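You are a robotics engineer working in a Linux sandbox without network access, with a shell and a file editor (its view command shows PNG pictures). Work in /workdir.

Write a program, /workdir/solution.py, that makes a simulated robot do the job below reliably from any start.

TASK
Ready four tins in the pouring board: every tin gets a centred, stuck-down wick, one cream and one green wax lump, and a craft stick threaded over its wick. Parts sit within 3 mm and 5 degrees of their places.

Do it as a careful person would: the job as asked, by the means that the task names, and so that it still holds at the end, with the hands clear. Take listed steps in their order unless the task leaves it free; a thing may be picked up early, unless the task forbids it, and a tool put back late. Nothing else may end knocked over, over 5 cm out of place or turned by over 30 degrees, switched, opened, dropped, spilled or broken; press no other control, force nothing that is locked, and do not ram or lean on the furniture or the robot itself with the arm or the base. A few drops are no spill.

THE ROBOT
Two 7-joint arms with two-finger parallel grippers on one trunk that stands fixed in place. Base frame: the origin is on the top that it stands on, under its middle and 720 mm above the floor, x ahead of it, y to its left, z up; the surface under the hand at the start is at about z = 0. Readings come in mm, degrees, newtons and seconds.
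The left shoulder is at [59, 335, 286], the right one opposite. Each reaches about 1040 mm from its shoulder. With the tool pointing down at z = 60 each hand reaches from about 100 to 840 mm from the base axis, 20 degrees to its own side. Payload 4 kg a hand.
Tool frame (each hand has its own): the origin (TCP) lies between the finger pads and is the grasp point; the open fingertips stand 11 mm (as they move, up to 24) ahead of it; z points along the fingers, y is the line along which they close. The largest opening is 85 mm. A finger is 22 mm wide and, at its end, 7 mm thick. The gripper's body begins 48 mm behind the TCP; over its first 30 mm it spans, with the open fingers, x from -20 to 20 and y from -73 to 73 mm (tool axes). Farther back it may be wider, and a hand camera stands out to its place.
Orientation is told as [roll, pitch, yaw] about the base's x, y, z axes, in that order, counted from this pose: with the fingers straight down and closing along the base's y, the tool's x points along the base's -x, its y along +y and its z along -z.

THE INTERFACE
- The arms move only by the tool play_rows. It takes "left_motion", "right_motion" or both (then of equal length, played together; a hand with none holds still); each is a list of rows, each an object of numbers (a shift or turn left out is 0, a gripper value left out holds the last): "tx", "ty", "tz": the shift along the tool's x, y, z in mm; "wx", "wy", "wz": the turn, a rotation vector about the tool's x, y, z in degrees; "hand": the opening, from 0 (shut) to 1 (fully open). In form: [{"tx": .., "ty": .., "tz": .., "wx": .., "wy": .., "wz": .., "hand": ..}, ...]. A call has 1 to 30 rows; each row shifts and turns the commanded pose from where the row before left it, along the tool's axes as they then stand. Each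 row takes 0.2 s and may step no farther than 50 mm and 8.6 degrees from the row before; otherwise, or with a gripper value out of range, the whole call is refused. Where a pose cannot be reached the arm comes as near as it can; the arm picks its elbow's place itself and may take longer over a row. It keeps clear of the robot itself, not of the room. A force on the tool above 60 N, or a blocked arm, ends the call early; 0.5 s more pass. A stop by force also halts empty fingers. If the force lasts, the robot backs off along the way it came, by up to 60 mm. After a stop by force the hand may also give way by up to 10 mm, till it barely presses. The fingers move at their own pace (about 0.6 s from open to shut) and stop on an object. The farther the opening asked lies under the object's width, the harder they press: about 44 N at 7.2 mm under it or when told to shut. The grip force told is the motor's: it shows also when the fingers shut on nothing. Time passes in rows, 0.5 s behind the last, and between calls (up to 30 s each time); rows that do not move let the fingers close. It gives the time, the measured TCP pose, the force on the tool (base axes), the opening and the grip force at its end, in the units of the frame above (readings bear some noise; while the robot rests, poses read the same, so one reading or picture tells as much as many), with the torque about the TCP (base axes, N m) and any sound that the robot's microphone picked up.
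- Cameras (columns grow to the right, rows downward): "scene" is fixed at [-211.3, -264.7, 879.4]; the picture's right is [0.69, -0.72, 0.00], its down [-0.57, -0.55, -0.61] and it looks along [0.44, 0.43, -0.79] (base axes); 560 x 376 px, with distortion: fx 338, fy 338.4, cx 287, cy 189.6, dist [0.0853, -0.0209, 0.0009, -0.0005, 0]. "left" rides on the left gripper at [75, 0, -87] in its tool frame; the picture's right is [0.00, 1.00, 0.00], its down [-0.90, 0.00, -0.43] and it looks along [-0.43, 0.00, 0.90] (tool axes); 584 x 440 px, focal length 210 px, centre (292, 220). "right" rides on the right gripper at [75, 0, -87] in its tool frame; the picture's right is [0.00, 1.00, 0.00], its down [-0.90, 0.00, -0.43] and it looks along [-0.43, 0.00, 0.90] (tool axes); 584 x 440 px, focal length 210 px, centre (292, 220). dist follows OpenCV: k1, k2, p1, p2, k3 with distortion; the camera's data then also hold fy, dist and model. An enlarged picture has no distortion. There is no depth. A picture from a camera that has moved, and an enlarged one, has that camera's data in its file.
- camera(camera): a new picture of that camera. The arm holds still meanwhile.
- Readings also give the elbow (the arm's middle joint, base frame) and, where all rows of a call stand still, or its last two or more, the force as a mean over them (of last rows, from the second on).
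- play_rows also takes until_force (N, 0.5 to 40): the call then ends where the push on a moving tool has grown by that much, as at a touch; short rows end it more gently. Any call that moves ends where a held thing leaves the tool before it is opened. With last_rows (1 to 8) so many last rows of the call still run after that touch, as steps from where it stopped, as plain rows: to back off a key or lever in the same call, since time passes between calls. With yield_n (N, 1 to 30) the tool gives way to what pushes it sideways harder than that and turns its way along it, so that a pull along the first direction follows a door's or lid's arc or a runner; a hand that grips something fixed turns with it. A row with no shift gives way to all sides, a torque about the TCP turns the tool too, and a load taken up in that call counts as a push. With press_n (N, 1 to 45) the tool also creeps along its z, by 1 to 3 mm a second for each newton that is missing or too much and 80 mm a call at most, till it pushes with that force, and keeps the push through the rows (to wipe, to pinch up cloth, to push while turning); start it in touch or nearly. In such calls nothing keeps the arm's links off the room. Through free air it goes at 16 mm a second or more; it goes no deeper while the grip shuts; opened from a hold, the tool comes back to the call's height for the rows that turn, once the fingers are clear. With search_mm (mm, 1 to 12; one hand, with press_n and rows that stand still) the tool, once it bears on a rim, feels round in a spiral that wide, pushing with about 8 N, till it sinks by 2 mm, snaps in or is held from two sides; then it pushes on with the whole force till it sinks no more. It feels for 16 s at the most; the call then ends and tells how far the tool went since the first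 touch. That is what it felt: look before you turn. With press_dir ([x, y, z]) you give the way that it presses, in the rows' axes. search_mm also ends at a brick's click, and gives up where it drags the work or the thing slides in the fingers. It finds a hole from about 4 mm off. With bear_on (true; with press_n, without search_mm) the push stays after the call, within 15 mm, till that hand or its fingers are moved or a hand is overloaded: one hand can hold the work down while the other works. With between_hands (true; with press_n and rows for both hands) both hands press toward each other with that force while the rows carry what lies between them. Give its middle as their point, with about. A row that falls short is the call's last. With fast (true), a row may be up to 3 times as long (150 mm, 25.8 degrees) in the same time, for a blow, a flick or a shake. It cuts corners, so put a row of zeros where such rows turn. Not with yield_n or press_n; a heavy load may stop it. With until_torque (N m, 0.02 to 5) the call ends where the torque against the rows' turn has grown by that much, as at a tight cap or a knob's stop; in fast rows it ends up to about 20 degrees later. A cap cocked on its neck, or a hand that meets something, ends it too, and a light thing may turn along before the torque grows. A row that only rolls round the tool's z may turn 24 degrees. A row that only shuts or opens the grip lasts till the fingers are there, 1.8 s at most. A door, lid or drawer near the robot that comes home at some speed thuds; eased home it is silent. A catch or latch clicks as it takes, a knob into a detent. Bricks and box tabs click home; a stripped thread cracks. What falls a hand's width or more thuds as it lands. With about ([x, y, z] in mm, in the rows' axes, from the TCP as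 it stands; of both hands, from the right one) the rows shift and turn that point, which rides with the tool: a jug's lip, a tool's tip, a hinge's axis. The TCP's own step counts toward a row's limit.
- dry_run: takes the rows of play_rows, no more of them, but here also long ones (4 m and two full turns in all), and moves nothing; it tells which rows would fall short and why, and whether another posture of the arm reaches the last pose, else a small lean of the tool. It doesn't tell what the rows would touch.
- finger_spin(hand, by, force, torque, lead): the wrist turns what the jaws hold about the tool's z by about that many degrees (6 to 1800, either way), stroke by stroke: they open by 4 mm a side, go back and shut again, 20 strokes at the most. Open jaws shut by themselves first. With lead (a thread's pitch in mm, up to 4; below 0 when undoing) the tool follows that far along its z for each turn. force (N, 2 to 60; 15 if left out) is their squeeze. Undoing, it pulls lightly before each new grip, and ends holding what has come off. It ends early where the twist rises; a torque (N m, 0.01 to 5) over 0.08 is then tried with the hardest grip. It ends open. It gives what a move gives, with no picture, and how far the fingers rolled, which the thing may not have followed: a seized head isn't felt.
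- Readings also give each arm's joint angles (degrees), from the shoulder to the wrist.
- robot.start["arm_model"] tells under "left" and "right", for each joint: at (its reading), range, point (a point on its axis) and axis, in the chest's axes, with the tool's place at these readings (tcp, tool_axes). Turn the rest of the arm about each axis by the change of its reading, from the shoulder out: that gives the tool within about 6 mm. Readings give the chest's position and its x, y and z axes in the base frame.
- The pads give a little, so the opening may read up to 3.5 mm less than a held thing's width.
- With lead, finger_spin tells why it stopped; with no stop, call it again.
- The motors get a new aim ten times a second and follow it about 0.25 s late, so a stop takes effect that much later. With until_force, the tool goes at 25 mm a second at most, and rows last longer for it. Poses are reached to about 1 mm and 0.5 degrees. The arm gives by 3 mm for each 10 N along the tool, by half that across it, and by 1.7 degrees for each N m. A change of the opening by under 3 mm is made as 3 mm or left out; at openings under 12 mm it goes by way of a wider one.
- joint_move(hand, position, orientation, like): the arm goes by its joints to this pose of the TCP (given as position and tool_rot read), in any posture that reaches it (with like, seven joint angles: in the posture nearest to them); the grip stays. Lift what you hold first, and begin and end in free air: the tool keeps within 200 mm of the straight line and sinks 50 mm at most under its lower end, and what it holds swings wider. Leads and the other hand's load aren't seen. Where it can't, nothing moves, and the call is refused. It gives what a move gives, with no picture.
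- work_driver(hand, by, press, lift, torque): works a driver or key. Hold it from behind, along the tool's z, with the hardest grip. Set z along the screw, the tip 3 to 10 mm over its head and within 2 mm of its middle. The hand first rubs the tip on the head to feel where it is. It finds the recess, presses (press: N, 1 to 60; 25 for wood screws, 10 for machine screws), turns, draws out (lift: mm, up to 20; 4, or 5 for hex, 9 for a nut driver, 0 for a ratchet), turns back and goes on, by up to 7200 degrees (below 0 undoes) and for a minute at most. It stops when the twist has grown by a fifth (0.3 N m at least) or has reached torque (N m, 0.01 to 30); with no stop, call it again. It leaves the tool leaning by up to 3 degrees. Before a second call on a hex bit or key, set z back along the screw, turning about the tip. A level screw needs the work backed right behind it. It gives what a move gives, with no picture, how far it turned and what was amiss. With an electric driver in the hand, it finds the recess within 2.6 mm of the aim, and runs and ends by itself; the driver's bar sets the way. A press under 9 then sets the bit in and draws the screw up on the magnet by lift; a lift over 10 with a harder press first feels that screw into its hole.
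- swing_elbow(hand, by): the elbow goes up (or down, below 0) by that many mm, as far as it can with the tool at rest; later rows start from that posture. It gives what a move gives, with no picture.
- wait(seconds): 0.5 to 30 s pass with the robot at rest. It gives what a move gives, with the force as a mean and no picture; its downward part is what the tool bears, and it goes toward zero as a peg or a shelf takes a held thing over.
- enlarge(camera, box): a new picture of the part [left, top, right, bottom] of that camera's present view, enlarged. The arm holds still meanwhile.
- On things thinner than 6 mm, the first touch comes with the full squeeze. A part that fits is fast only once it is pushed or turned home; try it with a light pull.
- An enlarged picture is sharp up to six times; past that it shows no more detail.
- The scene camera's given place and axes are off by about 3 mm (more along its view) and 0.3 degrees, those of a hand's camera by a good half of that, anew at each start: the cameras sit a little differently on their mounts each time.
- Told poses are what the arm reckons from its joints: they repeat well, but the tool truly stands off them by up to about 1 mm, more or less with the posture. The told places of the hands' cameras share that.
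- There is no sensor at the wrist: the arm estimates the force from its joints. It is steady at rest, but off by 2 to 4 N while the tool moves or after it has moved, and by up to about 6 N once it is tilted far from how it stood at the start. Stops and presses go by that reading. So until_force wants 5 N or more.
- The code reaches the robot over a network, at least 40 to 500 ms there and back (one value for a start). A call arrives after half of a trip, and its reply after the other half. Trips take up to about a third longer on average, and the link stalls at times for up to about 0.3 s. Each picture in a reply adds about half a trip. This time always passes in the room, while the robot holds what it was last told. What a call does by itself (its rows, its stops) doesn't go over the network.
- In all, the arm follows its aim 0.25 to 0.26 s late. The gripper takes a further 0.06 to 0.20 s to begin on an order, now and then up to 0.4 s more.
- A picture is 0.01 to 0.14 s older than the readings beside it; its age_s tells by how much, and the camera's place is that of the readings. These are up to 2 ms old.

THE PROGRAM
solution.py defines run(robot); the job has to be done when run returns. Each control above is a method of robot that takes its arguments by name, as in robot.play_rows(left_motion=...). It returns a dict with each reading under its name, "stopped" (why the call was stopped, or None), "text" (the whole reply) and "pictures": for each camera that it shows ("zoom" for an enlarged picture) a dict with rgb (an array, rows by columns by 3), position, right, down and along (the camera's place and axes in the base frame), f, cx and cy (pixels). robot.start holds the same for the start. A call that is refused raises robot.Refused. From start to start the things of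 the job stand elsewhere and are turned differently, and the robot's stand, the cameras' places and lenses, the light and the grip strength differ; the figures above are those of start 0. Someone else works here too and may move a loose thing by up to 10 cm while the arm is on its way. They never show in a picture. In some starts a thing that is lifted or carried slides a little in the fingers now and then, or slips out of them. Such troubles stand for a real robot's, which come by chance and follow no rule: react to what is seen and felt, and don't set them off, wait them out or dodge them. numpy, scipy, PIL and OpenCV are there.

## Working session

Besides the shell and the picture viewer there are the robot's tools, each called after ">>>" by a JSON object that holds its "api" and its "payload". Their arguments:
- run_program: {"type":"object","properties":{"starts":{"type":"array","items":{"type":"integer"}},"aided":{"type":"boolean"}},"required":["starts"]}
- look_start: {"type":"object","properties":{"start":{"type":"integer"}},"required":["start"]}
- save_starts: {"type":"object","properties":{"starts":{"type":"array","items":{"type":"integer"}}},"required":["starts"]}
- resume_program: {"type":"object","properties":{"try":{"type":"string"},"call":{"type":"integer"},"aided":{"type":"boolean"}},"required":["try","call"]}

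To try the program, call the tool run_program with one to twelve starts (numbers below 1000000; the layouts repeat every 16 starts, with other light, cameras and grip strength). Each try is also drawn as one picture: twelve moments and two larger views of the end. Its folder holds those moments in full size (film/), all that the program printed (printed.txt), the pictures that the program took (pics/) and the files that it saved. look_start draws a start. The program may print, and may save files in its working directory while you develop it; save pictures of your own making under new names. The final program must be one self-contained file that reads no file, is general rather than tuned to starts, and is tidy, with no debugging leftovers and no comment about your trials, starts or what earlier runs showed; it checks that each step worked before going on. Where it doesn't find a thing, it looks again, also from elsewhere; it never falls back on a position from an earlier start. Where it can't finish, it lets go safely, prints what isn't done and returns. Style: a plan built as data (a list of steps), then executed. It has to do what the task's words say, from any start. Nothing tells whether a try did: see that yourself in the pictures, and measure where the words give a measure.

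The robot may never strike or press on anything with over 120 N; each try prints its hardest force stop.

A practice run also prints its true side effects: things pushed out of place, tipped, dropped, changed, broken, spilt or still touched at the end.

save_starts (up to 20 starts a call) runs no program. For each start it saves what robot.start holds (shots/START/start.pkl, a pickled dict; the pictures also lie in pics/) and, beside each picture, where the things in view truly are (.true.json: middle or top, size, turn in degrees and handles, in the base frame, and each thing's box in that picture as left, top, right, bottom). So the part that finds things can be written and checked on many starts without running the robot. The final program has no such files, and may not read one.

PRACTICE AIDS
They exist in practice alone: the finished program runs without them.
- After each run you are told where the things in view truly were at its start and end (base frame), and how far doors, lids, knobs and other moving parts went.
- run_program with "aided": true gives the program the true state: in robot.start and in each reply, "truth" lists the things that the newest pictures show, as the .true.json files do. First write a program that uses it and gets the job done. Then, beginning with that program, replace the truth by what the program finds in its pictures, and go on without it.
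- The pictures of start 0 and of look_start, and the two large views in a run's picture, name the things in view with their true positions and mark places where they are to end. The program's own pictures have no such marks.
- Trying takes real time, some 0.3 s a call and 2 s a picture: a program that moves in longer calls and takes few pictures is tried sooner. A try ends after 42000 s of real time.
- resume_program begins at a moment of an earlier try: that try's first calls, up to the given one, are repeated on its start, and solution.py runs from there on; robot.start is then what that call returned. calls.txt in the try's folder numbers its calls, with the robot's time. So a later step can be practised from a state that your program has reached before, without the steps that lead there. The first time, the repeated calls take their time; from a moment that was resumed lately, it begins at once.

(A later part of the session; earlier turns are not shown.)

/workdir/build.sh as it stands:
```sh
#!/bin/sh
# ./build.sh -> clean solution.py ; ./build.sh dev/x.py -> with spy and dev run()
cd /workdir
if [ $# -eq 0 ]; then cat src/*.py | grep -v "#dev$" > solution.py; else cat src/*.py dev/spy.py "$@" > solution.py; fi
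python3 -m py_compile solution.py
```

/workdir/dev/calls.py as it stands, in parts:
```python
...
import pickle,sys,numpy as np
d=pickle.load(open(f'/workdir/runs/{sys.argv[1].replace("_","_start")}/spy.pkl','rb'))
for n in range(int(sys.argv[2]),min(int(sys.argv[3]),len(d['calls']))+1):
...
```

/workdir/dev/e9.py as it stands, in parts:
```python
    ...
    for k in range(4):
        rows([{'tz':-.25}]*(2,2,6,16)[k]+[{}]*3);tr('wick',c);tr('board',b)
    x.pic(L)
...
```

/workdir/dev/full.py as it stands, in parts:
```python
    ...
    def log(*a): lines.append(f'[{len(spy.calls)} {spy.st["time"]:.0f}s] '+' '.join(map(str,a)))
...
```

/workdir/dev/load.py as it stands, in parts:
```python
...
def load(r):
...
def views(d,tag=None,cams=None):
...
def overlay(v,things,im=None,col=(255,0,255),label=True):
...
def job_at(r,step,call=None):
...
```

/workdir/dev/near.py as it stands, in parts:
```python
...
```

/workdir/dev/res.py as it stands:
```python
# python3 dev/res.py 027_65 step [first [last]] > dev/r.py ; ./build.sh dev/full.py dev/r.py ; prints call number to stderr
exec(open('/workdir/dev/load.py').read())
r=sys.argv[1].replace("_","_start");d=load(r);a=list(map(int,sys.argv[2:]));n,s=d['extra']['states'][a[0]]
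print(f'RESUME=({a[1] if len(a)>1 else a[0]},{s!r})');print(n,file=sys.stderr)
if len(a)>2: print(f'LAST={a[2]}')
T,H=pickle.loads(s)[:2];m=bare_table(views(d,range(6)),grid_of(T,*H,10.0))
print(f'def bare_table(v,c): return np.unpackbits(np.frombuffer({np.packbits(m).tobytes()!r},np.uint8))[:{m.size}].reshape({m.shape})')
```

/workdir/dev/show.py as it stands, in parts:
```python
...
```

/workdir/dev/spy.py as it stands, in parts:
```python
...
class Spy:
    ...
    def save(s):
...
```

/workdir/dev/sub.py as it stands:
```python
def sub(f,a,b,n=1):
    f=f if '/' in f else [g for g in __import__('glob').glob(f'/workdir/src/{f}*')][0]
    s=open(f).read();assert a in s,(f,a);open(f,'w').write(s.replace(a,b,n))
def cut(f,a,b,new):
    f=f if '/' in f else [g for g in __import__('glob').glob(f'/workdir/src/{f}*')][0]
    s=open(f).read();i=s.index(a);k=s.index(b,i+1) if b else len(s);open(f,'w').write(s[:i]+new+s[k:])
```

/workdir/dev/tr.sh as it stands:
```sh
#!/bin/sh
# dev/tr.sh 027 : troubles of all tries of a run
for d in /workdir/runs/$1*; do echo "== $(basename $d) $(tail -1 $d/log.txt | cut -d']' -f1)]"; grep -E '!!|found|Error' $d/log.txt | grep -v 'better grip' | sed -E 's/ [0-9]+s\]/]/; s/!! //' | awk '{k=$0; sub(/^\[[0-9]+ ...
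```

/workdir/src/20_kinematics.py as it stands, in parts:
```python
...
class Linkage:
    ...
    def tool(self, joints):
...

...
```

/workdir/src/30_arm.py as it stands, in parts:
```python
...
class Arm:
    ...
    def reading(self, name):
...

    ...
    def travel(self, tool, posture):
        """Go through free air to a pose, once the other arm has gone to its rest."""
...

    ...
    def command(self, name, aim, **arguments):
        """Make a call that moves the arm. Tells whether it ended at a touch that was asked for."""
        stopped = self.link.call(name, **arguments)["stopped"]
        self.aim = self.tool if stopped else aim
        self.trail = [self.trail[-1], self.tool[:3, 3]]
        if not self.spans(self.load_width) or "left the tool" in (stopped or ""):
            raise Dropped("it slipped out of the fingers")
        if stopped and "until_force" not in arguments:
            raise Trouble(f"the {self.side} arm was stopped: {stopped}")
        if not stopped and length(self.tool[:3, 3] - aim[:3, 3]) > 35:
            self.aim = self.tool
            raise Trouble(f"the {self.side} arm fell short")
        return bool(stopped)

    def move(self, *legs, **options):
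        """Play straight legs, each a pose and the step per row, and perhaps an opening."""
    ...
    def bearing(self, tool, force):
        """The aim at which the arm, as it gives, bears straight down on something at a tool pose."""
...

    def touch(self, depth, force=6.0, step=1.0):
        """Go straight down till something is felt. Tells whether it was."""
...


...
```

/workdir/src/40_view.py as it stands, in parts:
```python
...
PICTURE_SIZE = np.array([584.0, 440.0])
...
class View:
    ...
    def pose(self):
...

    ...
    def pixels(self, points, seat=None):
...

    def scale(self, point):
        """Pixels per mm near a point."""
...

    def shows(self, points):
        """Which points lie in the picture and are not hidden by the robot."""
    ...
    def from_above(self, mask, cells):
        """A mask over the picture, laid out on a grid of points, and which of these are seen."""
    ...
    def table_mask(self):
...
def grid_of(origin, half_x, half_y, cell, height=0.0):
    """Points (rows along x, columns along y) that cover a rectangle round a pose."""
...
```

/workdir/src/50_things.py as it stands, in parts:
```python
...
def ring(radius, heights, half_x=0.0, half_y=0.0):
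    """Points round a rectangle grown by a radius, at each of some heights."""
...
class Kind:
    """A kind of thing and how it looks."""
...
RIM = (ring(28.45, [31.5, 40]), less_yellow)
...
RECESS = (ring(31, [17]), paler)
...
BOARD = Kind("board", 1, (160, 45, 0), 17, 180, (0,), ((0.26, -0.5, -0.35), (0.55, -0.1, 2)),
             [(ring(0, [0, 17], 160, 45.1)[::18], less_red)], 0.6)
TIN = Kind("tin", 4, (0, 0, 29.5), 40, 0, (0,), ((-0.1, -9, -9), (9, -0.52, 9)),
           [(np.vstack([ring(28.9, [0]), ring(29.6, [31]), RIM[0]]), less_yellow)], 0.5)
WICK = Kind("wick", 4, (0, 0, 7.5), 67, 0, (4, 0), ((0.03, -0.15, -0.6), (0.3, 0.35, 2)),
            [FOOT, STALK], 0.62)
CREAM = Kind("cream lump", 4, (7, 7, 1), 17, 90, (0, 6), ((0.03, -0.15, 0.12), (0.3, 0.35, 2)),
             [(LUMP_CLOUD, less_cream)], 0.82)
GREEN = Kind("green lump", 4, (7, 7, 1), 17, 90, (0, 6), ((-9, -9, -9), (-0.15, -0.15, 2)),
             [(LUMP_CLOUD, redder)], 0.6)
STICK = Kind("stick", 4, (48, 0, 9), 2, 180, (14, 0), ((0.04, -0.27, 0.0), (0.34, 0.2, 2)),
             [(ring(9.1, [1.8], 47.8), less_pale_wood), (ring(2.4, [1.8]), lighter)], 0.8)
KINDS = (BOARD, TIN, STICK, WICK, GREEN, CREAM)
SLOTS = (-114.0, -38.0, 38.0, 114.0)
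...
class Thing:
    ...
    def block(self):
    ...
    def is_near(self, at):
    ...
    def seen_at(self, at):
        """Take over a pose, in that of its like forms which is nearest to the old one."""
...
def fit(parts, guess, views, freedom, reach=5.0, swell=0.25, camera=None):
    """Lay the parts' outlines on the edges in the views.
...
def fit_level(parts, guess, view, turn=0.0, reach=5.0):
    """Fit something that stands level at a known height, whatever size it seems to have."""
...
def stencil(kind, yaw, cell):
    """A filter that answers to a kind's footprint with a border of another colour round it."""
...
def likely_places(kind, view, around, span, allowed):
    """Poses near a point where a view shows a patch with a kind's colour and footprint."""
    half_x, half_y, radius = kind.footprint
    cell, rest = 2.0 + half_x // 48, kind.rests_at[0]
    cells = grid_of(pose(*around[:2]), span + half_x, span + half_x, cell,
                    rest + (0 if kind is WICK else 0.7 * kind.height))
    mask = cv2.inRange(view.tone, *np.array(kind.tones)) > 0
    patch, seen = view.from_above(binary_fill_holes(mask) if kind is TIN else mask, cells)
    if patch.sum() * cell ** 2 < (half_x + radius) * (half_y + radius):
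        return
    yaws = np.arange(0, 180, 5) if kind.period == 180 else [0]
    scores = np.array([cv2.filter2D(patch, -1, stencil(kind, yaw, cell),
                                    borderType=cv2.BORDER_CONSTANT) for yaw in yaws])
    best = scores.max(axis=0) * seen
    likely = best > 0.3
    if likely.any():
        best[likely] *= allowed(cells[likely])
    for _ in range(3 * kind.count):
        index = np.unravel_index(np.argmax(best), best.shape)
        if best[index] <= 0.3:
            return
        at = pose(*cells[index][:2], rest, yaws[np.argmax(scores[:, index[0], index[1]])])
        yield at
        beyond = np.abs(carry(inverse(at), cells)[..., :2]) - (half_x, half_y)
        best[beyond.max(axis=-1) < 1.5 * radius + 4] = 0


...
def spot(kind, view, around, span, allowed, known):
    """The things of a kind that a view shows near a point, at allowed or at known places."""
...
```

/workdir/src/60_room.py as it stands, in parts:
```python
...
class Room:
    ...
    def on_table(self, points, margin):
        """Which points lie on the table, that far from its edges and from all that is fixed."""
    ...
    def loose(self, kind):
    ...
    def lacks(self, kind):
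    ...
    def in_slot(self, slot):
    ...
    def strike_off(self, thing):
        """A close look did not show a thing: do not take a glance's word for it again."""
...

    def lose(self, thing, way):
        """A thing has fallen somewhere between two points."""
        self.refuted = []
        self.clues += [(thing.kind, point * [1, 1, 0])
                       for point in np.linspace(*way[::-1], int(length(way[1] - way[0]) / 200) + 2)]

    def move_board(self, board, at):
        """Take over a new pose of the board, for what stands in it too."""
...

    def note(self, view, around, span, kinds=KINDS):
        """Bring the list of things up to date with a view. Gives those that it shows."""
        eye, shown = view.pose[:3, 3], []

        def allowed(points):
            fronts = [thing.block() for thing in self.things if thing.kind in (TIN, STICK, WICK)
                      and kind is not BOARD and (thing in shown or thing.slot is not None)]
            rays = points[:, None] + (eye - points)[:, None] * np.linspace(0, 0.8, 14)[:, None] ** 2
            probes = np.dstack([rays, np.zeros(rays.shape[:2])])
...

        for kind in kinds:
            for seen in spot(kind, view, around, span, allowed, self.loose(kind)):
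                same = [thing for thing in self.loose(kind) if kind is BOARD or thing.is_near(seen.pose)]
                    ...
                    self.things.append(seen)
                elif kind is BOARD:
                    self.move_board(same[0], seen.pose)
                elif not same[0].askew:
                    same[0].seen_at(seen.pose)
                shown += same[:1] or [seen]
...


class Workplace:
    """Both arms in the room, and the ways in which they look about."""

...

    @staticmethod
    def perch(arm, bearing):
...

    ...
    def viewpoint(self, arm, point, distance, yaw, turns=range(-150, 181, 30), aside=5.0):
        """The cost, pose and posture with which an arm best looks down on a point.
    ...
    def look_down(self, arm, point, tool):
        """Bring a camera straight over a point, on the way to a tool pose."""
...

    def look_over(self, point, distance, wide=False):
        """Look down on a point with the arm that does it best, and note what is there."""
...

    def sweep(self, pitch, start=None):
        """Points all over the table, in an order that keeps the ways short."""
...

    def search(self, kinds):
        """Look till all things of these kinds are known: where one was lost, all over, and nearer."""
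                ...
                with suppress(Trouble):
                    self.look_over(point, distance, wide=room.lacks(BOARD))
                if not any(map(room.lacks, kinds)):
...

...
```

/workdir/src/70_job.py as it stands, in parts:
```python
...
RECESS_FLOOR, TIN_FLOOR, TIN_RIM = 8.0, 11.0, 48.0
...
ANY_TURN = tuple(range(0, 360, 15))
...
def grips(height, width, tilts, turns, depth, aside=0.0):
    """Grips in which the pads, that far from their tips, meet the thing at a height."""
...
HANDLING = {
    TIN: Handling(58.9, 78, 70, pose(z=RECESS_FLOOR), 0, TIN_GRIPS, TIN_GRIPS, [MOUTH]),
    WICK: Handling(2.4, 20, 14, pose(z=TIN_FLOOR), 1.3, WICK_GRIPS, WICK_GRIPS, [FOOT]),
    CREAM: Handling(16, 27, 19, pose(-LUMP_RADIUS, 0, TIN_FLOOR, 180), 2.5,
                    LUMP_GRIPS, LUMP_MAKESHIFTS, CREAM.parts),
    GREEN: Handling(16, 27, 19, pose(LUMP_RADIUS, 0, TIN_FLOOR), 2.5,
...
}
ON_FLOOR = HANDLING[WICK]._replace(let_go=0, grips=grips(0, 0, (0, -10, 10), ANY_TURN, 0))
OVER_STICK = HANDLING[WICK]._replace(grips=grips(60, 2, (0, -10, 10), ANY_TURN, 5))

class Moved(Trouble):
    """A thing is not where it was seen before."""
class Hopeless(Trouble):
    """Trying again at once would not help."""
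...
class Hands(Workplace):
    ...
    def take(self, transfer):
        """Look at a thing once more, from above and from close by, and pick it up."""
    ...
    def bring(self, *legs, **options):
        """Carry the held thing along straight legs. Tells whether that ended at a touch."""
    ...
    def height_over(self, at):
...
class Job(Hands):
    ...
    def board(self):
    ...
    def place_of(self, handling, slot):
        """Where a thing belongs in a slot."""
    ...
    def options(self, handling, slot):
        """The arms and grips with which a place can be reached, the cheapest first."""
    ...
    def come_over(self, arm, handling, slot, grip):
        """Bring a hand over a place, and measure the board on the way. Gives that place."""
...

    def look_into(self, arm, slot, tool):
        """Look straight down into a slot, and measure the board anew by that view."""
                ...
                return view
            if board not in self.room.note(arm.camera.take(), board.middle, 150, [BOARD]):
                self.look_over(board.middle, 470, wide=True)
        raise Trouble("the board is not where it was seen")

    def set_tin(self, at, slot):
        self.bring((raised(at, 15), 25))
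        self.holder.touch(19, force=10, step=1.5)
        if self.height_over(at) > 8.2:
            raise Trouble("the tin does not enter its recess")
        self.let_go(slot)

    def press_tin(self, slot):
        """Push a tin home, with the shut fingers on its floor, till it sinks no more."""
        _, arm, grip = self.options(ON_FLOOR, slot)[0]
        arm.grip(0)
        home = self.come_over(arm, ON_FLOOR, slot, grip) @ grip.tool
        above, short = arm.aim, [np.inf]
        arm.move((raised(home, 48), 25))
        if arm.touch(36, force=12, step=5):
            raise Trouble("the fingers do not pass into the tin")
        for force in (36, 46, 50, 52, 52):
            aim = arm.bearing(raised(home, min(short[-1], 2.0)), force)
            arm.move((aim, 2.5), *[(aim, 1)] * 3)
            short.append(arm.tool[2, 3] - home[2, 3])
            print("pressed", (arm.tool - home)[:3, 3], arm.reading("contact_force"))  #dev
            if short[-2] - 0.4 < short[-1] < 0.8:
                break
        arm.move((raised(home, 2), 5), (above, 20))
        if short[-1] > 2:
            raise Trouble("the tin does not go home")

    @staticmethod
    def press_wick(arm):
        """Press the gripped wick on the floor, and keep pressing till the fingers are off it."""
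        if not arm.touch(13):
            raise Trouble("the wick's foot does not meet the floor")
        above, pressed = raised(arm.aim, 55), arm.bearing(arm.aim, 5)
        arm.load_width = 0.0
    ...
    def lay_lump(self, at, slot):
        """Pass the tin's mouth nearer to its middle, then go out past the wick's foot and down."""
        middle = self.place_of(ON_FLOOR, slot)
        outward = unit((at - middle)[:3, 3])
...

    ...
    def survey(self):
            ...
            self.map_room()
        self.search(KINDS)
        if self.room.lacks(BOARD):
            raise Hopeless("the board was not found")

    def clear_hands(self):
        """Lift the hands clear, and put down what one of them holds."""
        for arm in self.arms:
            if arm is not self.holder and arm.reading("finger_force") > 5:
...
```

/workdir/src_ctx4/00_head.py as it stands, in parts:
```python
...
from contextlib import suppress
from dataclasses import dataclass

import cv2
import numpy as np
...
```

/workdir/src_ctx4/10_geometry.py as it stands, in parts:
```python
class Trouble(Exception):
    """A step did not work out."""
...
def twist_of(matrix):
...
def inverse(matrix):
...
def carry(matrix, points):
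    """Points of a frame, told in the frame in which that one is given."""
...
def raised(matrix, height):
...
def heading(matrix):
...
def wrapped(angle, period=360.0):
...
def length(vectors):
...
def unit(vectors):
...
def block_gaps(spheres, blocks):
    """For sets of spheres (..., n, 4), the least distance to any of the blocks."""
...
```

```bash
cd /workdir && echo 82; python3 dev/near.py 034_82 196 285 40 60 131 tin | tr '\n' ' ' | sed "s/'tin', //g"; echo; python3 dev/near.py 034_82 280 377 30 180 250 tin| tr '\n' ' ' | sed "s/'tin', //g"; echo; echo 90;  python3 dev/near.py 034_90 321 312 30 160 193 tin| tr '\n' ' ' | sed "s/'tin', //g";python3 dev/near.py 034_90 334 85 30 160 193 tin| tr '\n' ' ' | sed "s/'tin', //g"; echo; python3 dev/near.py 034_82 271 374 60 0 300 board | tr '\n' ' '| sed "s/'board', //g"; echo; echo 92; grep -E "pressed \[" runs/034_start92/log.txt | sed -E 's/ +/ /g' | paste - - - -; python3 dev/near.py 034_92 440 37 20 60 700 tin| tr '\n' ' ' | sed "s/'tin', //g"
```

```text
82
64 (195, 290, 115, -76, 0) 66 (195, 289, 42, -76, 0) 67 (195, 290, 34, -76, 0) 68 (196, 290, 34, -76, 0) 78 (196, 288, 32, -75, 8) 79 (196, 288, 31, -75, 7) 81 (196, 289, 31, -75, 6) 82 (194, 284, 31, -75, 7) 93 (193, 283, 31, -75, 6) 94 (191, 279, 31, -75, 6) 101 (191, 279, 31, -75, 7) 106 (189, 273, 31, -74, 6) 114 (189, 273, 31, -74, 7) 119 (187, 268, 31, -74, 6) 129 (187, 268, 30, -74, 6) 131 (185, 267, 30, -74, 5) 

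90
163 (316, 313, 115, -108, 0) 165 (316, 313, 43, -108, 0) 166 (316, 313, 34, -108, 0) 167 (317, 313, 34, -108, 0) 177 (315, 313, 31, -108, 7) 182 (316, 313, 28, -108, 0) 160 (332, 86, 28, 1, 0) 
1 (271, 374, 9, 48, 0) 67 (272, 375, 9, 48, 0) 82 (270, 371, 9, 49, 0) 93 (268, 369, 9, 49, 0) 94 (266, 366, 9, 49, 0) 106 (263, 360, 9, 49, 0) 119 (261, 356, 9, 49, 0) 131 (259, 354, 9, 49, 0) 132 (258, 350, 9, 50, 0) 150 (258, 351, 9, 50, 0) 206 (258, 352, 9, 50, 0) 207 (256, 353, 9, 51, 0) 217 (256, 354, 9, 51, 0) 227 (256, 355, 9, 51, 0) 228 (255, 350, 9, 50, 0) 239 (255, 347, 9, 50, 0) 250 (254, 342, 9, 50, 0) 
92
[82 184s] pressed [-0.5 -1.1 -0.6] [-0.8 -0.8 32.9]	[83 186s] pressed [-0.5 -1.2 -0.7] [-2. -3.4 47.9]	[113 228s] pressed [-0.9 -1.4 -1. ] [-3.1 -2.4 31. ]	[114 230s] pressed [-1. -1.5 -1.2] [-3.3 -5.7 46.2]
[144 273s] pressed [-0.9 -0.9 -0.7] [-0.1 -1.7 29.9]	[145 275s] pressed [-0.9 -1. -0.9] [-1.9 -3.2 43.6]	[175 322s] pressed [-1.1 -1.1 -0.6] [-4.8 -4. 29. ]	[176 324s] pressed [-1.2 -1.2 -0.8] [-5.7 -4.1 42.2]
130 (438, 35, 115, 103, 0) 132 (438, 34, 43, 103, 0) 133 (438, 34, 35, 103, 0) 144 (437, 34, 28, 103, 0) 164 (437, 34, 28, 102, 0) 637 (437, 35, 139, 102, 0) 638 (438, 27, 135, 110, 60) 640 (437, 35, 140, 102, 0) 641 (437, 35, 37, 102, 0) 642 (440, 37, 34, 104, 10) 643 (441, 37, 33, 105, 11) 
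```

```bash
cd /workdir && python3 - <<'E'
exec(open('dev/sub.py').read())
sub('30','''        if not stopped and length(self.tool[:3, 3] - aim[:3, 3]) > 35:
''','''        if not stopped and length((self.tool - aim)[:3, 3]) > 15 + length(self.reading("contact_force")):
''')
cut('70','ON_FLOOR = ','OVER_STICK = ','''ON_RIM = HANDLING[TIN]._replace(let_go=47, grips=[
    grip for tilt in (0, -10, 10, -20, 20) for grip in
    grips(TIN.height + 0.19 * abs(tilt), 47, [tilt], ANY_TURN, 0, -10.6 * np.sign(tilt))])
''')
sub('70','self.place_of(ON_FLOOR, slot)','self.place_of(HANDLING[WICK], slot)')
cut('70','    def press_tin(self','    @staticmethod','''    def press_tin(self, slot):
        """Push a tin home with a fingertip on either side of its rim; crosswise if it goes askew."""
        handling = ON_RIM
        for _ in range(3):
            _, arm, grip = self.options(handling, slot)[0]
            arm.grip(handling.let_go)
            at = self.come_over(arm, handling, slot, grip)
            home, above, short = at @ grip.tool, arm.aim, 2.0
            arm.move((raised(home, 14), 25), (raised(home, 6), 4))
            for force in (28, 40, 48):
                aim = arm.bearing(raised(home, short), force)
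                arm.move((aim, 3), *[(aim, 1)] * 3)
                short = (arm.tool - home)[2, 3]
                print("pressed", (arm.tool - home)[:3, 3], arm.reading("contact_force"), arm.opening)  #dev
                if arm.reading("contact_force")[2] > 45:
                    break
            arm.move((raised(home, short + 1), 5), (above, 20))
            if short < 0.6:
                return
            turn = heading(inverse(self.board.pose) @ at)
            handling = ON_RIM._replace(grips=[grip._replace(turns=turn + np.array([90, -90, 60, -60]))
                                              for grip in ON_RIM.grips])
        if short > 1.5:
            raise Trouble("the tin does not go home")

''')
E
python3 dev/res.py 034_82 2 2 9 > dev/r.py; ./build.sh dev/full.py dev/r.py
```

```text
71
```

>>> {"api": "resume_program", "payload": {"try": "034_start82", "call": 71, "aided": true}}

```text
start 82: the program ran to its end; ended at 1010 s after 597 calls; force stops 0; side effects: none; picture: runs/035_start82/film.png
truly, at the start (base frame, mm): pouring board middle [271.0, 374.0, 9.0], turned 48.0 degrees; small gold tin middle [433.0, 253.0, 20.0], turned -30.0 degrees; sticky-footed wick middle [260.0, 180.0, 37.0], turned -51.0 degrees; soy wax lump middle [684.0, 699.0, 9.0], turned 23.0 degrees; green wax lump middle [354.0, 330.0, 9.0], turned -104.0 degrees; drilled craft stick middle [390.0, 50.0, 15.0], turned -136.0 degrees; small gold tin middle [584.0, 748.0, 20.0], turned -122.0 degrees; sticky-footed wick middle [224.0, 151.0, 37.0], turned -51.0 degrees; soy wax lump middle [606.0, 453.0, 9.0], turned 139.0 degrees; green wax lump middle [584.0, 581.0, 9.0], turned -132.0 degrees; drilled craft stick middle [355.0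, 17.0, 15.0], turned -136.0 degrees; small gold tin middle [412.0, 141.0, 20.0], turned -169.0 degrees; sticky-footed wick middle [188.0, 122.0, 37.0], turned -51.0 degrees; soy wax lump middle [516.0, 461.0, 9.0], turned 77.0 degrees; green wax lump middle [702.0, 358.0, 9.0], turned 99.0 degrees; drilled craft stick middle [321.0, -16.0, 15.0], turned -136.0 degrees
truly, at the end (base frame, mm): pouring board middle [312.0, 418.0, 9.0], turned 45.0 degrees; small gold tin middle [343.0, 193.0, 20.0], turned 75.0 degrees; sticky-footed wick middle [260.0, 180.0, 37.0], turned -51.0 degrees; soy wax lump middle [684.0, 699.0, 9.0], turned 23.0 degrees; green wax lump middle [354.0, 330.0, 9.0], turned -104.0 degrees; drilled craft stick middle [390.0, 50.0, 15.0], turned -136.0 degrees; small gold tin middle [340.0, 445.0, 28.0], turned -167.0 degrees; sticky-footed wick middle [224.0, 151.0, 37.0], turned -51.0 degrees; soy wax lump middle [606.0, 453.0, 9.0], turned 139.0 degrees; green wax lump middle [584.0, 581.0, 9.0], turned -132.0 degrees; drilled craft stick middle [355.0, 17.0, 15.0], turned -136.0 degrees; small gold tin middle [231.0, 339.0, 28.0], turned -79.0 degrees; sticky-footed wick middle [188.0, 122.0, 37.0], turned -51.0 degrees; soy wax lump middle [516.0, 461.0, 9.0], turned 77.0 degrees; green wax lump middle [702.0, 358.0, 9.0], turned 99.0 degrees; drilled craft stick middle [321.0, -16.0, 15.0], turned -136.0 degrees
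```

```bash
cd /workdir && cat > dev/tins.py <<'E'
# python3 dev/tins.py 035 : presses with the true state of tins in the board
import pickle,glob,sys,re
for r in sorted(glob.glob(f'/workdir/runs/{sys.argv[1].replace("_","_start")}*')):
    d=pickle.load(open(r+'/spy.pkl','rb'));print(r[14:],end='')
    for l in open(r+'/log.txt'):
        if re.search(r'\] \d\d .*pressed home',l): print(end='\n  ')
        m=re.match(r'\[(\d+) .*pressed \[(.*?)\] \[(.*?)\]',l)
        if m:
            T=[f"/{t['centre'][2]:.0f}t{t['tilt']}" for t in d['calls'][int(m[1])-1][3].get('truth',[]) if 'tin' in t['name'] and 25<t['centre'][2]<37 and (t['centre'][2]>28 or t['tilt'])]
            print(f"{float(m[2].split()[2])}@{float(m[3].split()[2]):.0f}"+''.join(T),end=' ')
    print()
E
python3 dev/tins.py 035; dev/tr.sh 035; grep "pressed \[" runs/035*/log.txt | head -3;  python3 dev/show.py .6 034_85:200,202,204 034_88:53,54 034_87:140; python3 dev/calls.py 034_85 198 212 | cut -c1-70 | paste - - -
```

```text
035_start82
  -0.2@20/29t1 -1.3@33/28t1 -2.2@23 -3.2@40 -3.6@47 -2.0@24 -5.9@25 -34.5@5 -2.0@21 -30.2@-2 -32.6@43 
  
  -0.5@26 -4.1@40 -0.2@23 -0.6@40 
== 035_start82 [597 1010s]
[9] tin 1, pressed home: it slipped out of the fingers [21] [33]
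[81] tin 2, set in: the board is not where it was seen [111] [150] [176] [202] [228] [254] [280]
[306] tin 3, set in: the board is not where it was seen [332] [358] [384] [410] [440] [478]
[520] tin 3, pressed home: it slipped out of the fingers [536]
[547] tin 3, pressed home: the board is not where it was seen [557] [567] [577] [587] [597]
[7 157s]   pressed [-0.3 -0.7 -0.2] [-2.2 -0.6 20.5] 45.6
[8 159s]   pressed [-0.2 -0.6 -1.3] [-2.5 -1.4 32.9] 47.3
[18 183s]   pressed [ 1.2 -5.4 -2.2] [-1.  -5.5 22.7] 46.8
198 play_ l 4  398s [205.6, 163.3, 102.8] [-0. -0. 75.] F [1. 2. 1.] o	199 enlarge left	200 play_ l 1  400s [206.0, 163.5, 102.9] [-0. -0. 75.] F [0. 2. 0.] o
201 play_ l 6 9 402s [206.3, 163.6, 74.3] [-0. -0. 75.] F [-0.  0.  2.	202 play_ l 1  404s [206.3, 163.6, 74.6] [-0. -0. 75.] F [-0.  0.  2.]	203 enlarge left
204 play_ l 8  407s [205.8, 163.7, 166.2] [-0. -0. 75.] F [ 0.  1. -0.	205 joint l 0  411s [421.1, 442.2, 166.2] [ 0.  0. 90.] F [1. 1. 1.] o	206 enlarge left
207 joint l 0  414s [422.4, 366.2, 165.9] [ 0. -0. 76.] F [1. 2. 1.] o	208 enlarge left	209 play_ l 4  416s [421.6, 366.6, 86.6] [ 0.  0. 76.] F [2. 0. 0.] o 
210 play_ l 13 6.0 419s [422.1, 366.7, 81.5] [ 0.  0. 75.] F [1. 1. 0.	211 play_ l 10  422s [421.3, 366.4, 71.4] [-0. -0. 76.] F [1. 1. 1.] o	212 play_ l 6  424s [421.0, 366.6, 136.4] [-0. -0. 76.] F [ 1.  1. -1.
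```

```bash
cd /workdir; python3 - <<'E'
exec(open('dev/sub.py').read())
cut('70','ON_RIM = ','OVER_STICK = ','''# The shut fingers bear on a tin's floor with their tips or, if they lean, with their lower edge.
ON_FLOOR = HANDLING[WICK]._replace(let_go=0, grips=[
    grip for side in (0, -1, 1) for grip in grips(1.9 * abs(side), 0, [10 * side], ANY_TURN, 0, -10 * side)])
''')
cut('70','    def press_tin(self','    @staticmethod','''    @staticmethod
    def bear_down(arm, home):
        """Press hard towards a tool pose and ease off again. Gives how far the tool stayed over it."""
        above, short = arm.aim, 2.0
        for force in (30, 42, 48):
            aim = arm.bearing(raised(home, short), force)
            arm.move(*[(raised(home, 5), 4)] * (arm.aim is above), (aim, 3), *[(aim, 1)] * 3)
            short = (arm.tool - home)[2, 3]
            print("pressed", (arm.tool - home)[:3, 3], arm.reading("contact_force"))  #dev
            if arm.reading("contact_force")[2] > 43:
                break
        arm.move((raised(home, short + 1), 5), (above, 8))
        return short

    def press_tin(self, slot):
        """Push a tin home by its floor. If it jams, feel round its rim and push where that is high."""
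        _, arm, grip = self.options(ON_FLOOR, slot)[0]
        arm.grip(0)
        at = self.come_over(arm, ON_FLOOR, slot, grip)
        above = arm.aim
        arm.move((raised(at, 50) @ grip.tool, 25))
        if arm.touch(38, force=12, step=5):
            raise Trouble("the fingers do not pass into the tin")
        short = self.bear_down(arm, at @ grip.tool)
        arm.move((above, 20))
        jammed = short > 2.5
        for angle in (45, 225, 135, 315) if short > 0.8 else ():
            on_rim = at @ pose(yaw=angle) @ pose(27.6, 0, TIN_RIM - TIN_FLOOR, -angle) @ grip.tool
            arm.move((raised(on_rim, 30), 20), (raised(on_rim, 12), 10))
            arm.touch(20, force=7, step=2)
            if (arm.tool - on_rim)[2, 3] > short + 0.9:
                jammed = True
                self.bear_down(arm, on_rim)
            arm.move((raised(on_rim, 40), 12))
        if jammed:
            raise Trouble("the tin jammed")

''')
E
cat > dev/bd.py <<'E'
# python3 dev/bd.py 034_85:step:call ... : look_into pictures with the board's outline as known at that step
exec(open('/workdir/dev/load.py').read())
ims=[]
for a in sys.argv[1:]:
    r,step,call=a.split(':');r=r.replace('_','_start');d=load(r);job=job_at(r,int(step));b=job.board
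    i=max(i for i,l in enumerate(d['log']) if l[3]['call']<=int(call));v=views(d,[i])[0]
    slot=int(np.argmin([length((carry(b.pose,(s,0,0))-v.pose[:3,3])[:2]) for s in SLOTS]))
    mouth,level=(RIM,8) if job.room.in_slot(slot) else (RECESS,0);seat=pose(SLOTS[slot],0,level)
    e,es=fit(BOARD.parts,b.pose,[v],(4,4,3,0,0,3),7);g=raised(e,-e[2,3])@seat;at,s=fit_level([mouth],g,v,reach=10)
    print(a,slot,twist_of(inverse(b.pose)@e),round(es,2),twist_of(inverse(g)@at)[:2],round(s,2))
    im=overlay(v,[Thing(BOARD,e)],label=False);k=Kind('m',1,(0,0,1),1,0,(0,),None,[mouth],0);ims.append(overlay(v,[Thing(k,at)],im,label=False))
save(ims,W=1800)
E
python3 - <<'E'
import pickle
for r,a,b in (('85',212,236),('88',40,81),('87',100,150)):
    d=pickle.load(open(f'/workdir/runs/034_start{r}/spy.pkl','rb'));print(r,[(l[3]['call'],round(l[2]['f'])) for l in d['log'] if a<l[3]['call']<b])
E
grep -E "^\[1[0-3][0-9] " runs/034_start87/log.txt | grep -v pressed | sed -E 's/ +/ /g' | cut -c1-110
```

```text
85 [(214, 563), (217, 210), (218, 1256), (221, 1135), (225, 889), (229, 658), (230, 210), (232, 656), (233, 210), (235, 657)]
88 [(42, 1113), (44, 1249), (46, 1112), (48, 909), (51, 210), (52, 903), (55, 760), (59, 638), (62, 623), (63, 210), (65, 210), (66, 419), (67, 419), (69, 622), (70, 210), (72, 210), (73, 419), (74, 419), (76, 622), (77, 210), (79, 210), (80, 419)]
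87 [(103, 549), (112, 210), (113, 901), (116, 758), (120, 638), (123, 624), (125, 630), (136, 210), (137, 828), (140, 210), (141, 907), (144, 762), (148, 639)]
[100 166s] board [513. 53.9 142.5] [100 100]
[103 168s] board [513. 53.8 142.5] [100 96]
[109 182s] 05 tin 3, set in
[116 190s] measure 2 True [534.2 363.4 0. 0. 0. 0. ] [93 92 33]
[121 196s] took left cost 44 grip 0.0 open 58.7 inhand [ 0.1 -0. 0.2 -0. -0. -0. ]
[123 199s] board [513.5 53.8 142.5] [100 82]
[125 201s] hold [ 0. 0.3 -1.4] 0.94
[127 204s] !! tin 3, set in: the tin does not enter its recess
[131 210s] let go [387.1 -19.4 15.1 -0. -0.2 -75.1]
[137 216s] !! tin 3, set in: something stands too near the tin
```

```bash
cd /workdir && python3 dev/bd.py 034_85:11:229 034_88:1:62 034_87:5:123; python3 dev/calls.py 034_87 122 128; python3 dev/near.py 034_87 480 30 150 95 140 board
```

```text
034_85:11:229 2 [-0.   -0.05  0.34  0.    0.   -0.  ] 1.0 [-1.87  0.07] 0.58
034_88:1:62 0 [ 0.    0.31  0.82  0.    0.   -0.21] 0.86 [0. 0.] 0.0
034_87:5:123 2 [ 0.    0.04  1.42  0.    0.   -0.01] 1.0 [-0.36 -0.38] 0.82
122 joint l 0  199s [454.0, 145.6, 132.3] [ -0.   0. 112.] F [ 0. -0. -0.] o 58.7  
123 enlarge left
124 joint l 0  201s [483.5, 77.0, 132.0] [  0.   0. 113.] F [ 1.  1. -0.] o 58.7  
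125 enlarge left
126 play_ l 3  202s [483.3, 76.9, 58.3] [  0.   0. 113.] F [-1. -0.  0.] o 58.7  
127 play_ l 13 10 204s [483.4, 77.0, 51.8] [  0.   0. 113.] F [-0.  0.  1.] o 58.7 stopped in row 10 (left hand): the force on the tool changed by as muc 
128 play_ l 7  206s [483.4, 77.6, 135.1] [  0.  -0. 113.] F [ 1. -1. -4.] o 58.7  
95 ('board', 514, 53, 9, -37, 0)
128 ('board', 514, 53, 92, -37, 0)
129 ('board', 414, -48, 88, -45, 0)
130 ('board', 414, -47, 9, -45, 0)
```

View /workdir/pics/m.png

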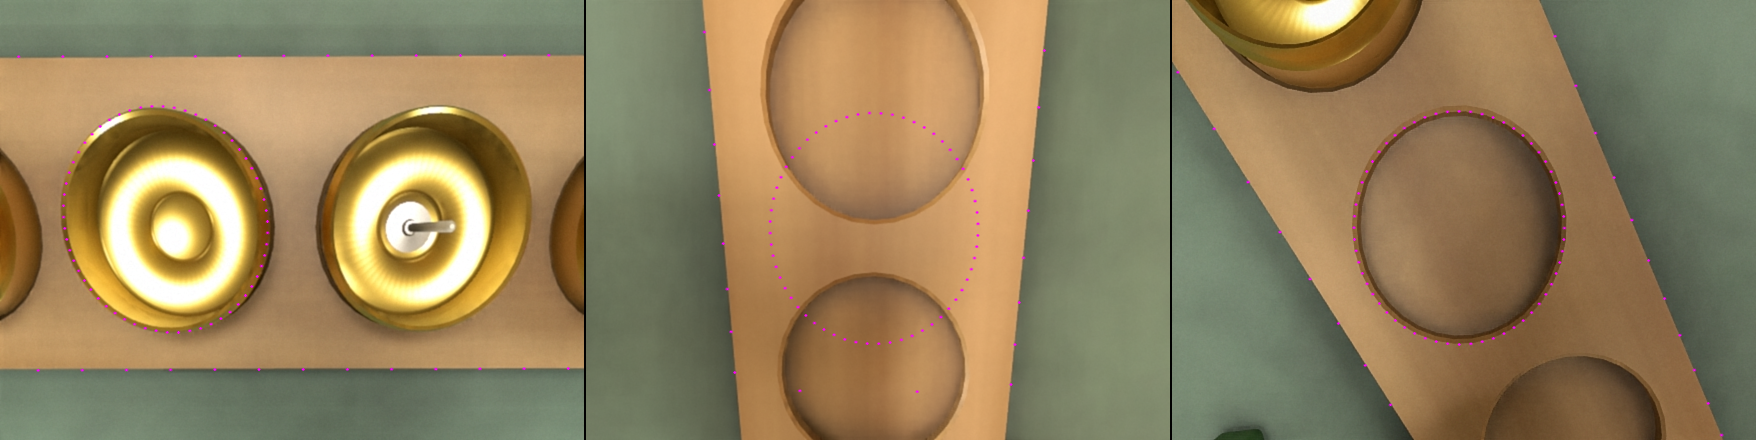

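```bash
cd /workdir; python3 - <<'E'
exec(open('dev/sub.py').read())
sub('70','''        if self.height_over(at) > 8.2:
            raise Trouble("the tin does not enter its recess")''','''        if self.height_over(at) > 13:
            raise Trouble("something lies in the recess")''')
sub('70','''        self.bring((raised(at, 15), 25))
        self.holder.touch(19, force=10, step=1.5)
''','''        self.bring((raised(at, 32), 25))
        self.bring((raised(at, 12), 5), (raised(at, -4), 1.5), until_force=10)
''')
sub('50','''        return
    yaws =''','''        return
    if kind is BOARD:
        patch = (1 + patch - view.from_above(view.table_mask(), cells)[0]) / 2
    yaws =''')
sub('50','''    scores = np.array([cv2.filter2D(patch, -1, stencil(kind, yaw, cell),
                                    borderType=cv2.BORDER_CONSTANT) for yaw in yaws])''','''    scores = np.array([cv2.filter2D(patch, -1, stencil(kind, yaw, cell),
                                    borderType=cv2.BORDER_REPLICATE) for yaw in yaws])''')
sub('50','KINDS = (BOARD, TIN, STICK, WICK, GREEN, CREAM)','KINDS = (TIN, STICK, WICK, GREEN, CREAM)')
cut('60','    def note(self','class Workplace','''    def in_the_open(self, view, points, fronts=()):
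        """Which points lie on the table, with nothing fixed and none of these things before them."""
        rays = points[:, None] + (view.pose[:3, 3] - points)[:, None] * np.linspace(0, 0.8, 14)[:, None] ** 2
        probes = np.dstack([rays, np.zeros(rays.shape[:2])])
        clear = self.on_table(points, -15) & (block_gaps(probes, self.fixtures) > -15)
        return clear & (block_gaps(probes, [thing.block() for thing in fronts]) > 1) if fronts else clear

    def note_board(self, view, around, span):
        """Take over the board's pose from a view. Tells whether that shows it."""
        for seen in spot(BOARD, view, around, span, lambda points: self.in_the_open(view, points), []):
            if self.lacks(BOARD):
                self.things.append(seen)
            self.move_board(self.loose(BOARD)[0], seen.pose)
            return True
        return False

    def note(self, view, around, span, kinds=KINDS):
        """Bring the list of loose things up to date with a view."""
        shown = [thing for thing in self.things if thing.slot is not None]
        for kind in kinds:
            fronts = [thing for thing in shown if thing.kind in (TIN, STICK, WICK)]
            for seen in spot(kind, view, around, span, partial(self.in_the_open, view, fronts=fronts),
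                             self.loose(kind)):
                same = [thing for thing in self.loose(kind) if thing.is_near(seen.pose)]
                if same and not same[0].askew:
                    same[0].seen_at(seen.pose)
                if not same and not any(thing.kind is kind and thing.is_near(seen.pose)
                                        for thing in self.refuted):
                    self.things.append(seen)
                shown += same[:1] or [seen]
        mask = view.table_mask()
        for thing in [thing for kind in kinds for thing in self.loose(kind) if thing not in shown]:
            if view.from_above(mask, grid_of(thing.pose, 6, 6, 3, thing.pose[2, 3]))[0].mean() > 0.8:
                self.things.remove(thing)


''')
sub('00','from dataclasses import dataclass\n','from dataclasses import dataclass\nfrom functools import partial\n')
cut('60','    def look_over(self','    def sweep(self','''    def camera_over(self, point, distance):
        """Bring the camera that does it best over a point. Gives that camera."""
        options = [(arm, *self.viewpoint(arm, point, distance, heading(arm.tool))) for arm in self.arms]
        arm, _, tool, posture = min(options, key=lambda option: option[1] + 150 * option[0].resting)
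        if tool is None:
            raise Trouble("no camera can be brought over that place")
        arm.travel(tool, posture)
        return arm.camera

    def look_over(self, point, distance):
        """Look down on a point, and note what is there."""
        camera = self.camera_over(point, distance)
        if self.room.lacks(BOARD):
            self.room.note_board(camera.take(), point, 0.7 * distance)
        for left in (30, 262):
            view = camera.take([left, 15, left + 292, 235])
            ray = view.pose[:3, :3] @ np.r_[(PICTURE_SIZE / 2 - view.centre) / view.focal, 1]
            self.room.note(view, view.pose[:3, 3] + unit(ray) * distance * 1.2, 0.85 * distance)

''')
sub('70','''        for _ in range(3):
            self.look_down(arm, carry(board''','''        for distance in (300, 400, 470):
            self.look_down(arm, carry(board''')
sub('70','''            if board not in self.room.note(arm.camera.take(), board.middle, 150, [BOARD]):
                self.look_over(board.middle, 470, wide=True)
''','''            self.room.note_board(self.camera_over(board.middle, distance).take(), board.middle, 200)
''')
sub('70','self.search(KINDS)','self.search([BOARD, *KINDS])')
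for f in ('/workdir/dev/full.py','/workdir/dev/load.py'):
    s=open(f).read();open(f,'w').write(s.replace('KINDS','(BOARD,*KINDS)'))
E
cat > dev/bev.py <<'E'
exec(open('/workdir/dev/load.py').read())
for r in sorted(glob.glob('/workdir/runs/034*'))+glob.glob('/workdir/runs/027*'):
    r=r[14:];d=load(r);job=job_at(r,1);out=[];n=0;b=None
    I=[i for i,l in enumerate(d['log']) if i>5 and l[2]['f']<220 and l[0] not in('after','final')][:60:2]
    for v in views(d,I):
        T=[t for t in v.truth if 'pouring' in t['name']]
        if not T: continue
        b=pose(*T[0]['centre'][:2],0,T[0]['yaw']);job.room.things=[];n+=1
        if job.room.note_board(v,v.pose[:3,3]*[1,1,0],330):
            e=inverse(b)@job.board.pose;out.append((v.st['call'],round(e[0,3]),round(e[1,3]),round(wrapped(heading(e),180)),round(float(job.board.support),2)))
    print(r,n,len(out),[o for o in out if max(map(abs,o[1:4]))>5])
E
python3 dev/bev.py
```

```text
034_start80 9 1 []
034_start82 8 1 []
034_start85 30 15 [(17, -6, -3, 0, 1.0)]
034_start87 19 5 [(136, -121, 1, 0, 0.61)]
034_start88 30 9 []
034_start89 11 0 []
034_start90 13 0 []
034_start91 15 2 []
034_start92 7 0 []
034_start93 14 2 []
034_start94 12 1 [(25, -272, 434, 32, 0.69)]
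034_start95 14 1 []
027_start64 13 1 []
027_start65 11 0 []
027_start70 11 0 []
027_start67 12 3 []
027_start68 14 0 []
027_start71 0 0 []
```

```bash
cd /workdir && python3 - <<'E'
exec(open('dev/sub.py').read())
cut('60','''        for seen in spot(BOARD''','''    def note(self''','''        for seen in spot(BOARD, view, around, span, partial(self.in_the_open, view), []):
            bare, _ = view.from_above(view.table_mask(), grid_of(seen.pose, 150, 35, 5, BOARD.height))
            if bare.mean() < 0.03 and not self.is_refuted(seen):
                self.things += [seen] * self.lacks(BOARD)
                self.move_board(self.loose(BOARD)[0], seen.pose)
                return True
        return False

''')
sub('60','''                if not same and not any(thing.kind is kind and thing.is_near(seen.pose)
                                        for thing in self.refuted):
''','''                if not same and not self.is_refuted(seen):
''')
sub('60','''    def lose(self''','''    def is_refuted(self, seen):
        return any(thing.kind is seen.kind and thing.is_near(seen.pose) for thing in self.refuted)

    def lose(self''')
sub('70','''            self.room.note_board(self.camera_over(board.middle, distance).take(), board.middle, 200)
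''','''            self.find_board_again(distance)
''')
sub('70','''    def look_into(self''','''    def find_board_again(self, distance):
        middle = self.board.middle
        return self.room.note_board(self.camera_over(middle, distance).take(), middle, 200)

    def look_into(self''')
sub('70','''            raise Hopeless("the board was not found")
''','''            raise Hopeless("the board was not found")
        if not (self.find_board_again(300) or self.find_board_again(420)):
            self.room.strike_off(self.board)
            raise Moved("the board is not where it was seen")
''')
sub('60',', wide=room.lacks(BOARD))',')')
sub('/workdir/dev/bev.py',"[o for o in out if max(map(abs,o[1:4]))>5])","[o for o in out if max(map(abs,o[1:4]))>5],sorted(o[4] for o in out)[:3])")
sub('/workdir/dev/bev.py',"[:60:2]","[:12]")
E
python3 dev/bev.py | head -12
python3 - <<'E'
exec(open('/workdir/dev/load.py').read())
for r,s in (('034_start91',15),('034_start92',16),('034_start92',14)):
    job=job_at(r,s);print(r,[(t.kind.name[:5],*twist_of(t.pose).round().astype(int).tolist()) for t in job.room.things if t.slot is None and t.kind in (CREAM,GREEN,WICK)]);print([np.round(b).astype(int).tolist() for b in job.room.fixtures[4:]])
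E
grep -E "^\[(359|30[0-9]|59[0-9]|60[0-2]) " runs/034_start9[12]/log.txt | cut -c14- | grep measure
```

```text
034_start80 12 1 [] [1.0]
034_start82 12 2 [] [0.78, 1.0]
034_start85 12 6 [(17, -6, -3, 0, 1.0)] [0.87, 0.94, 0.97]
034_start87 12 3 [(136, -121, 1, 0, 0.61)] [0.61, 0.92, 0.99]
034_start88 12 3 [(79, -15, 0, 0, 0.7)] [0.7, 0.9, 1.0]
034_start89 12 0 [] []
034_start90 12 1 [] [1.0]
034_start91 12 4 [] [0.76, 0.77, 0.99]
034_start92 12 1 [] [1.0]
034_start93 12 3 [] [1.0, 1.0, 1.0]
034_start94 12 0 [] []
034_start95 12 3 [(249, -43, 3, 0, 0.64)] [0.64, 0.74, 1.0]
034_start91 [('green', 261, 449, 0, 0, 0, 11), ('cream', 6, 398, 0, 0, 0, -7), ('green', 396, 302, 0, 0, 0, -15), ('green', 312, 412, 0, 0, 0, -18), ('green', 265, 326, 0, 0, 0, 21), ('wick', 155, -287, 4, 0, 0, 0)]
[[1186, -223, 0, 500, 3000, 0, 3000, 0], [292, 1240, 0, 3000, 500, 0, 3000, 0], [609, -1092, 0, 89, 120, 0, 280, 1], [585, 531, 0, 109, 232, 0, 280, 1]]
034_start92 [('cream', 75, 404, 0, 0, 0, 25), ('green', 364, 610, 0, 0, 0, -33), ('green', 427, 568, 0, 0, 0, 3), ('green', 409, 375, 0, 0, 0, -4), ('green', 462, 369, 0, 0, 0, 21)]
[[1231, -229, 0, 500, 3000, 0, 3000, 0], [347, 1235, 0, 3000, 500, 0, 3000, 0], [639, -1041, 0, 100, 172, 0, 280, 1], [625, 522, 0, 117, 235, 0, 280, 1]]
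034_start92 [('cream', 263, 421, 0, 0, 0, 11), ('cream', 75, 404, 0, 0, 0, 25), ('green', 362, 608, 0, 0, 0, -22), ('green', 427, 567, 0, 0, 0, -2), ('cream', 449, 664, 0, 0, 0, 25), ('green', 408, 376, 0, 0, 0, -5), ('green', 462, 369, 0, 0, 0, 21)]
[[1231, -229, 0, 500, 3000, 0, 3000, 0], [347, 1235, 0, 3000, 500, 0, 3000, 0], [639, -1041, 0, 100, 172, 0, 280, 1], [625, 522, 0, 117, 235, 0, 280, 1]]
t91/log.txt:[309 722s]   measure 2 True [382.6 628.5   0.    0.    0.   53.2] [100 100  50]
t91/log.txt:[602 1619s]   measure 2 True [396.6 590.    2.3 -26.8  -9.7  36.9] [100 100  68]
```

View /workdir/shots/11/pics/000_scene.png

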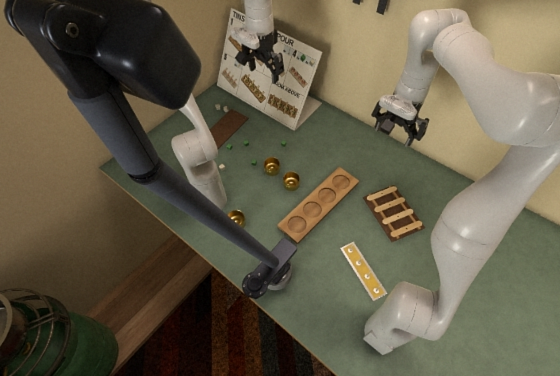

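```bash
cd /workdir && python3 - <<'E'
exec(open('/workdir/dev/load.py').read())
ims=[]
for r,p in (('034_start92',(75,404,8.)),('034_start91',(6,398,8.))):
    d=load(r);I=[i for i,l in enumerate(d['log']) if l[2]['f']<430]
    V=[v for v in views(d,I) if v.shows(np.array([p,(60,330,0),(60,330,100.)])).all()]
    V.sort(key=lambda v:-v.scale(np.array(p)));out=[]
    for v in V:
        if all(length((v.pose-o.pose)[:3,3])>200 for o in out): out.append(v)
    for v in out[:2 if '92' in r else 1]:
        im=v.rgb.copy();print(v.pose[:3,3])
        for z in (0,80,160,240):
            cv2.polylines(im,[np.int32(v.pixels(ring(46,[z])+(60,330,0)))],True,(255,0,255),1)
        cv2.polylines(im,[np.int32(v.pixels(ring(68,[0])+(60,330,0)))],True,(0,255,255),1);ims.append(im)
save(ims,W=1800)
E
```

```text
[180.37 316.8  273.23]
[-83.95 479.91 254.45]
[181.7  415.72 299.75]
```

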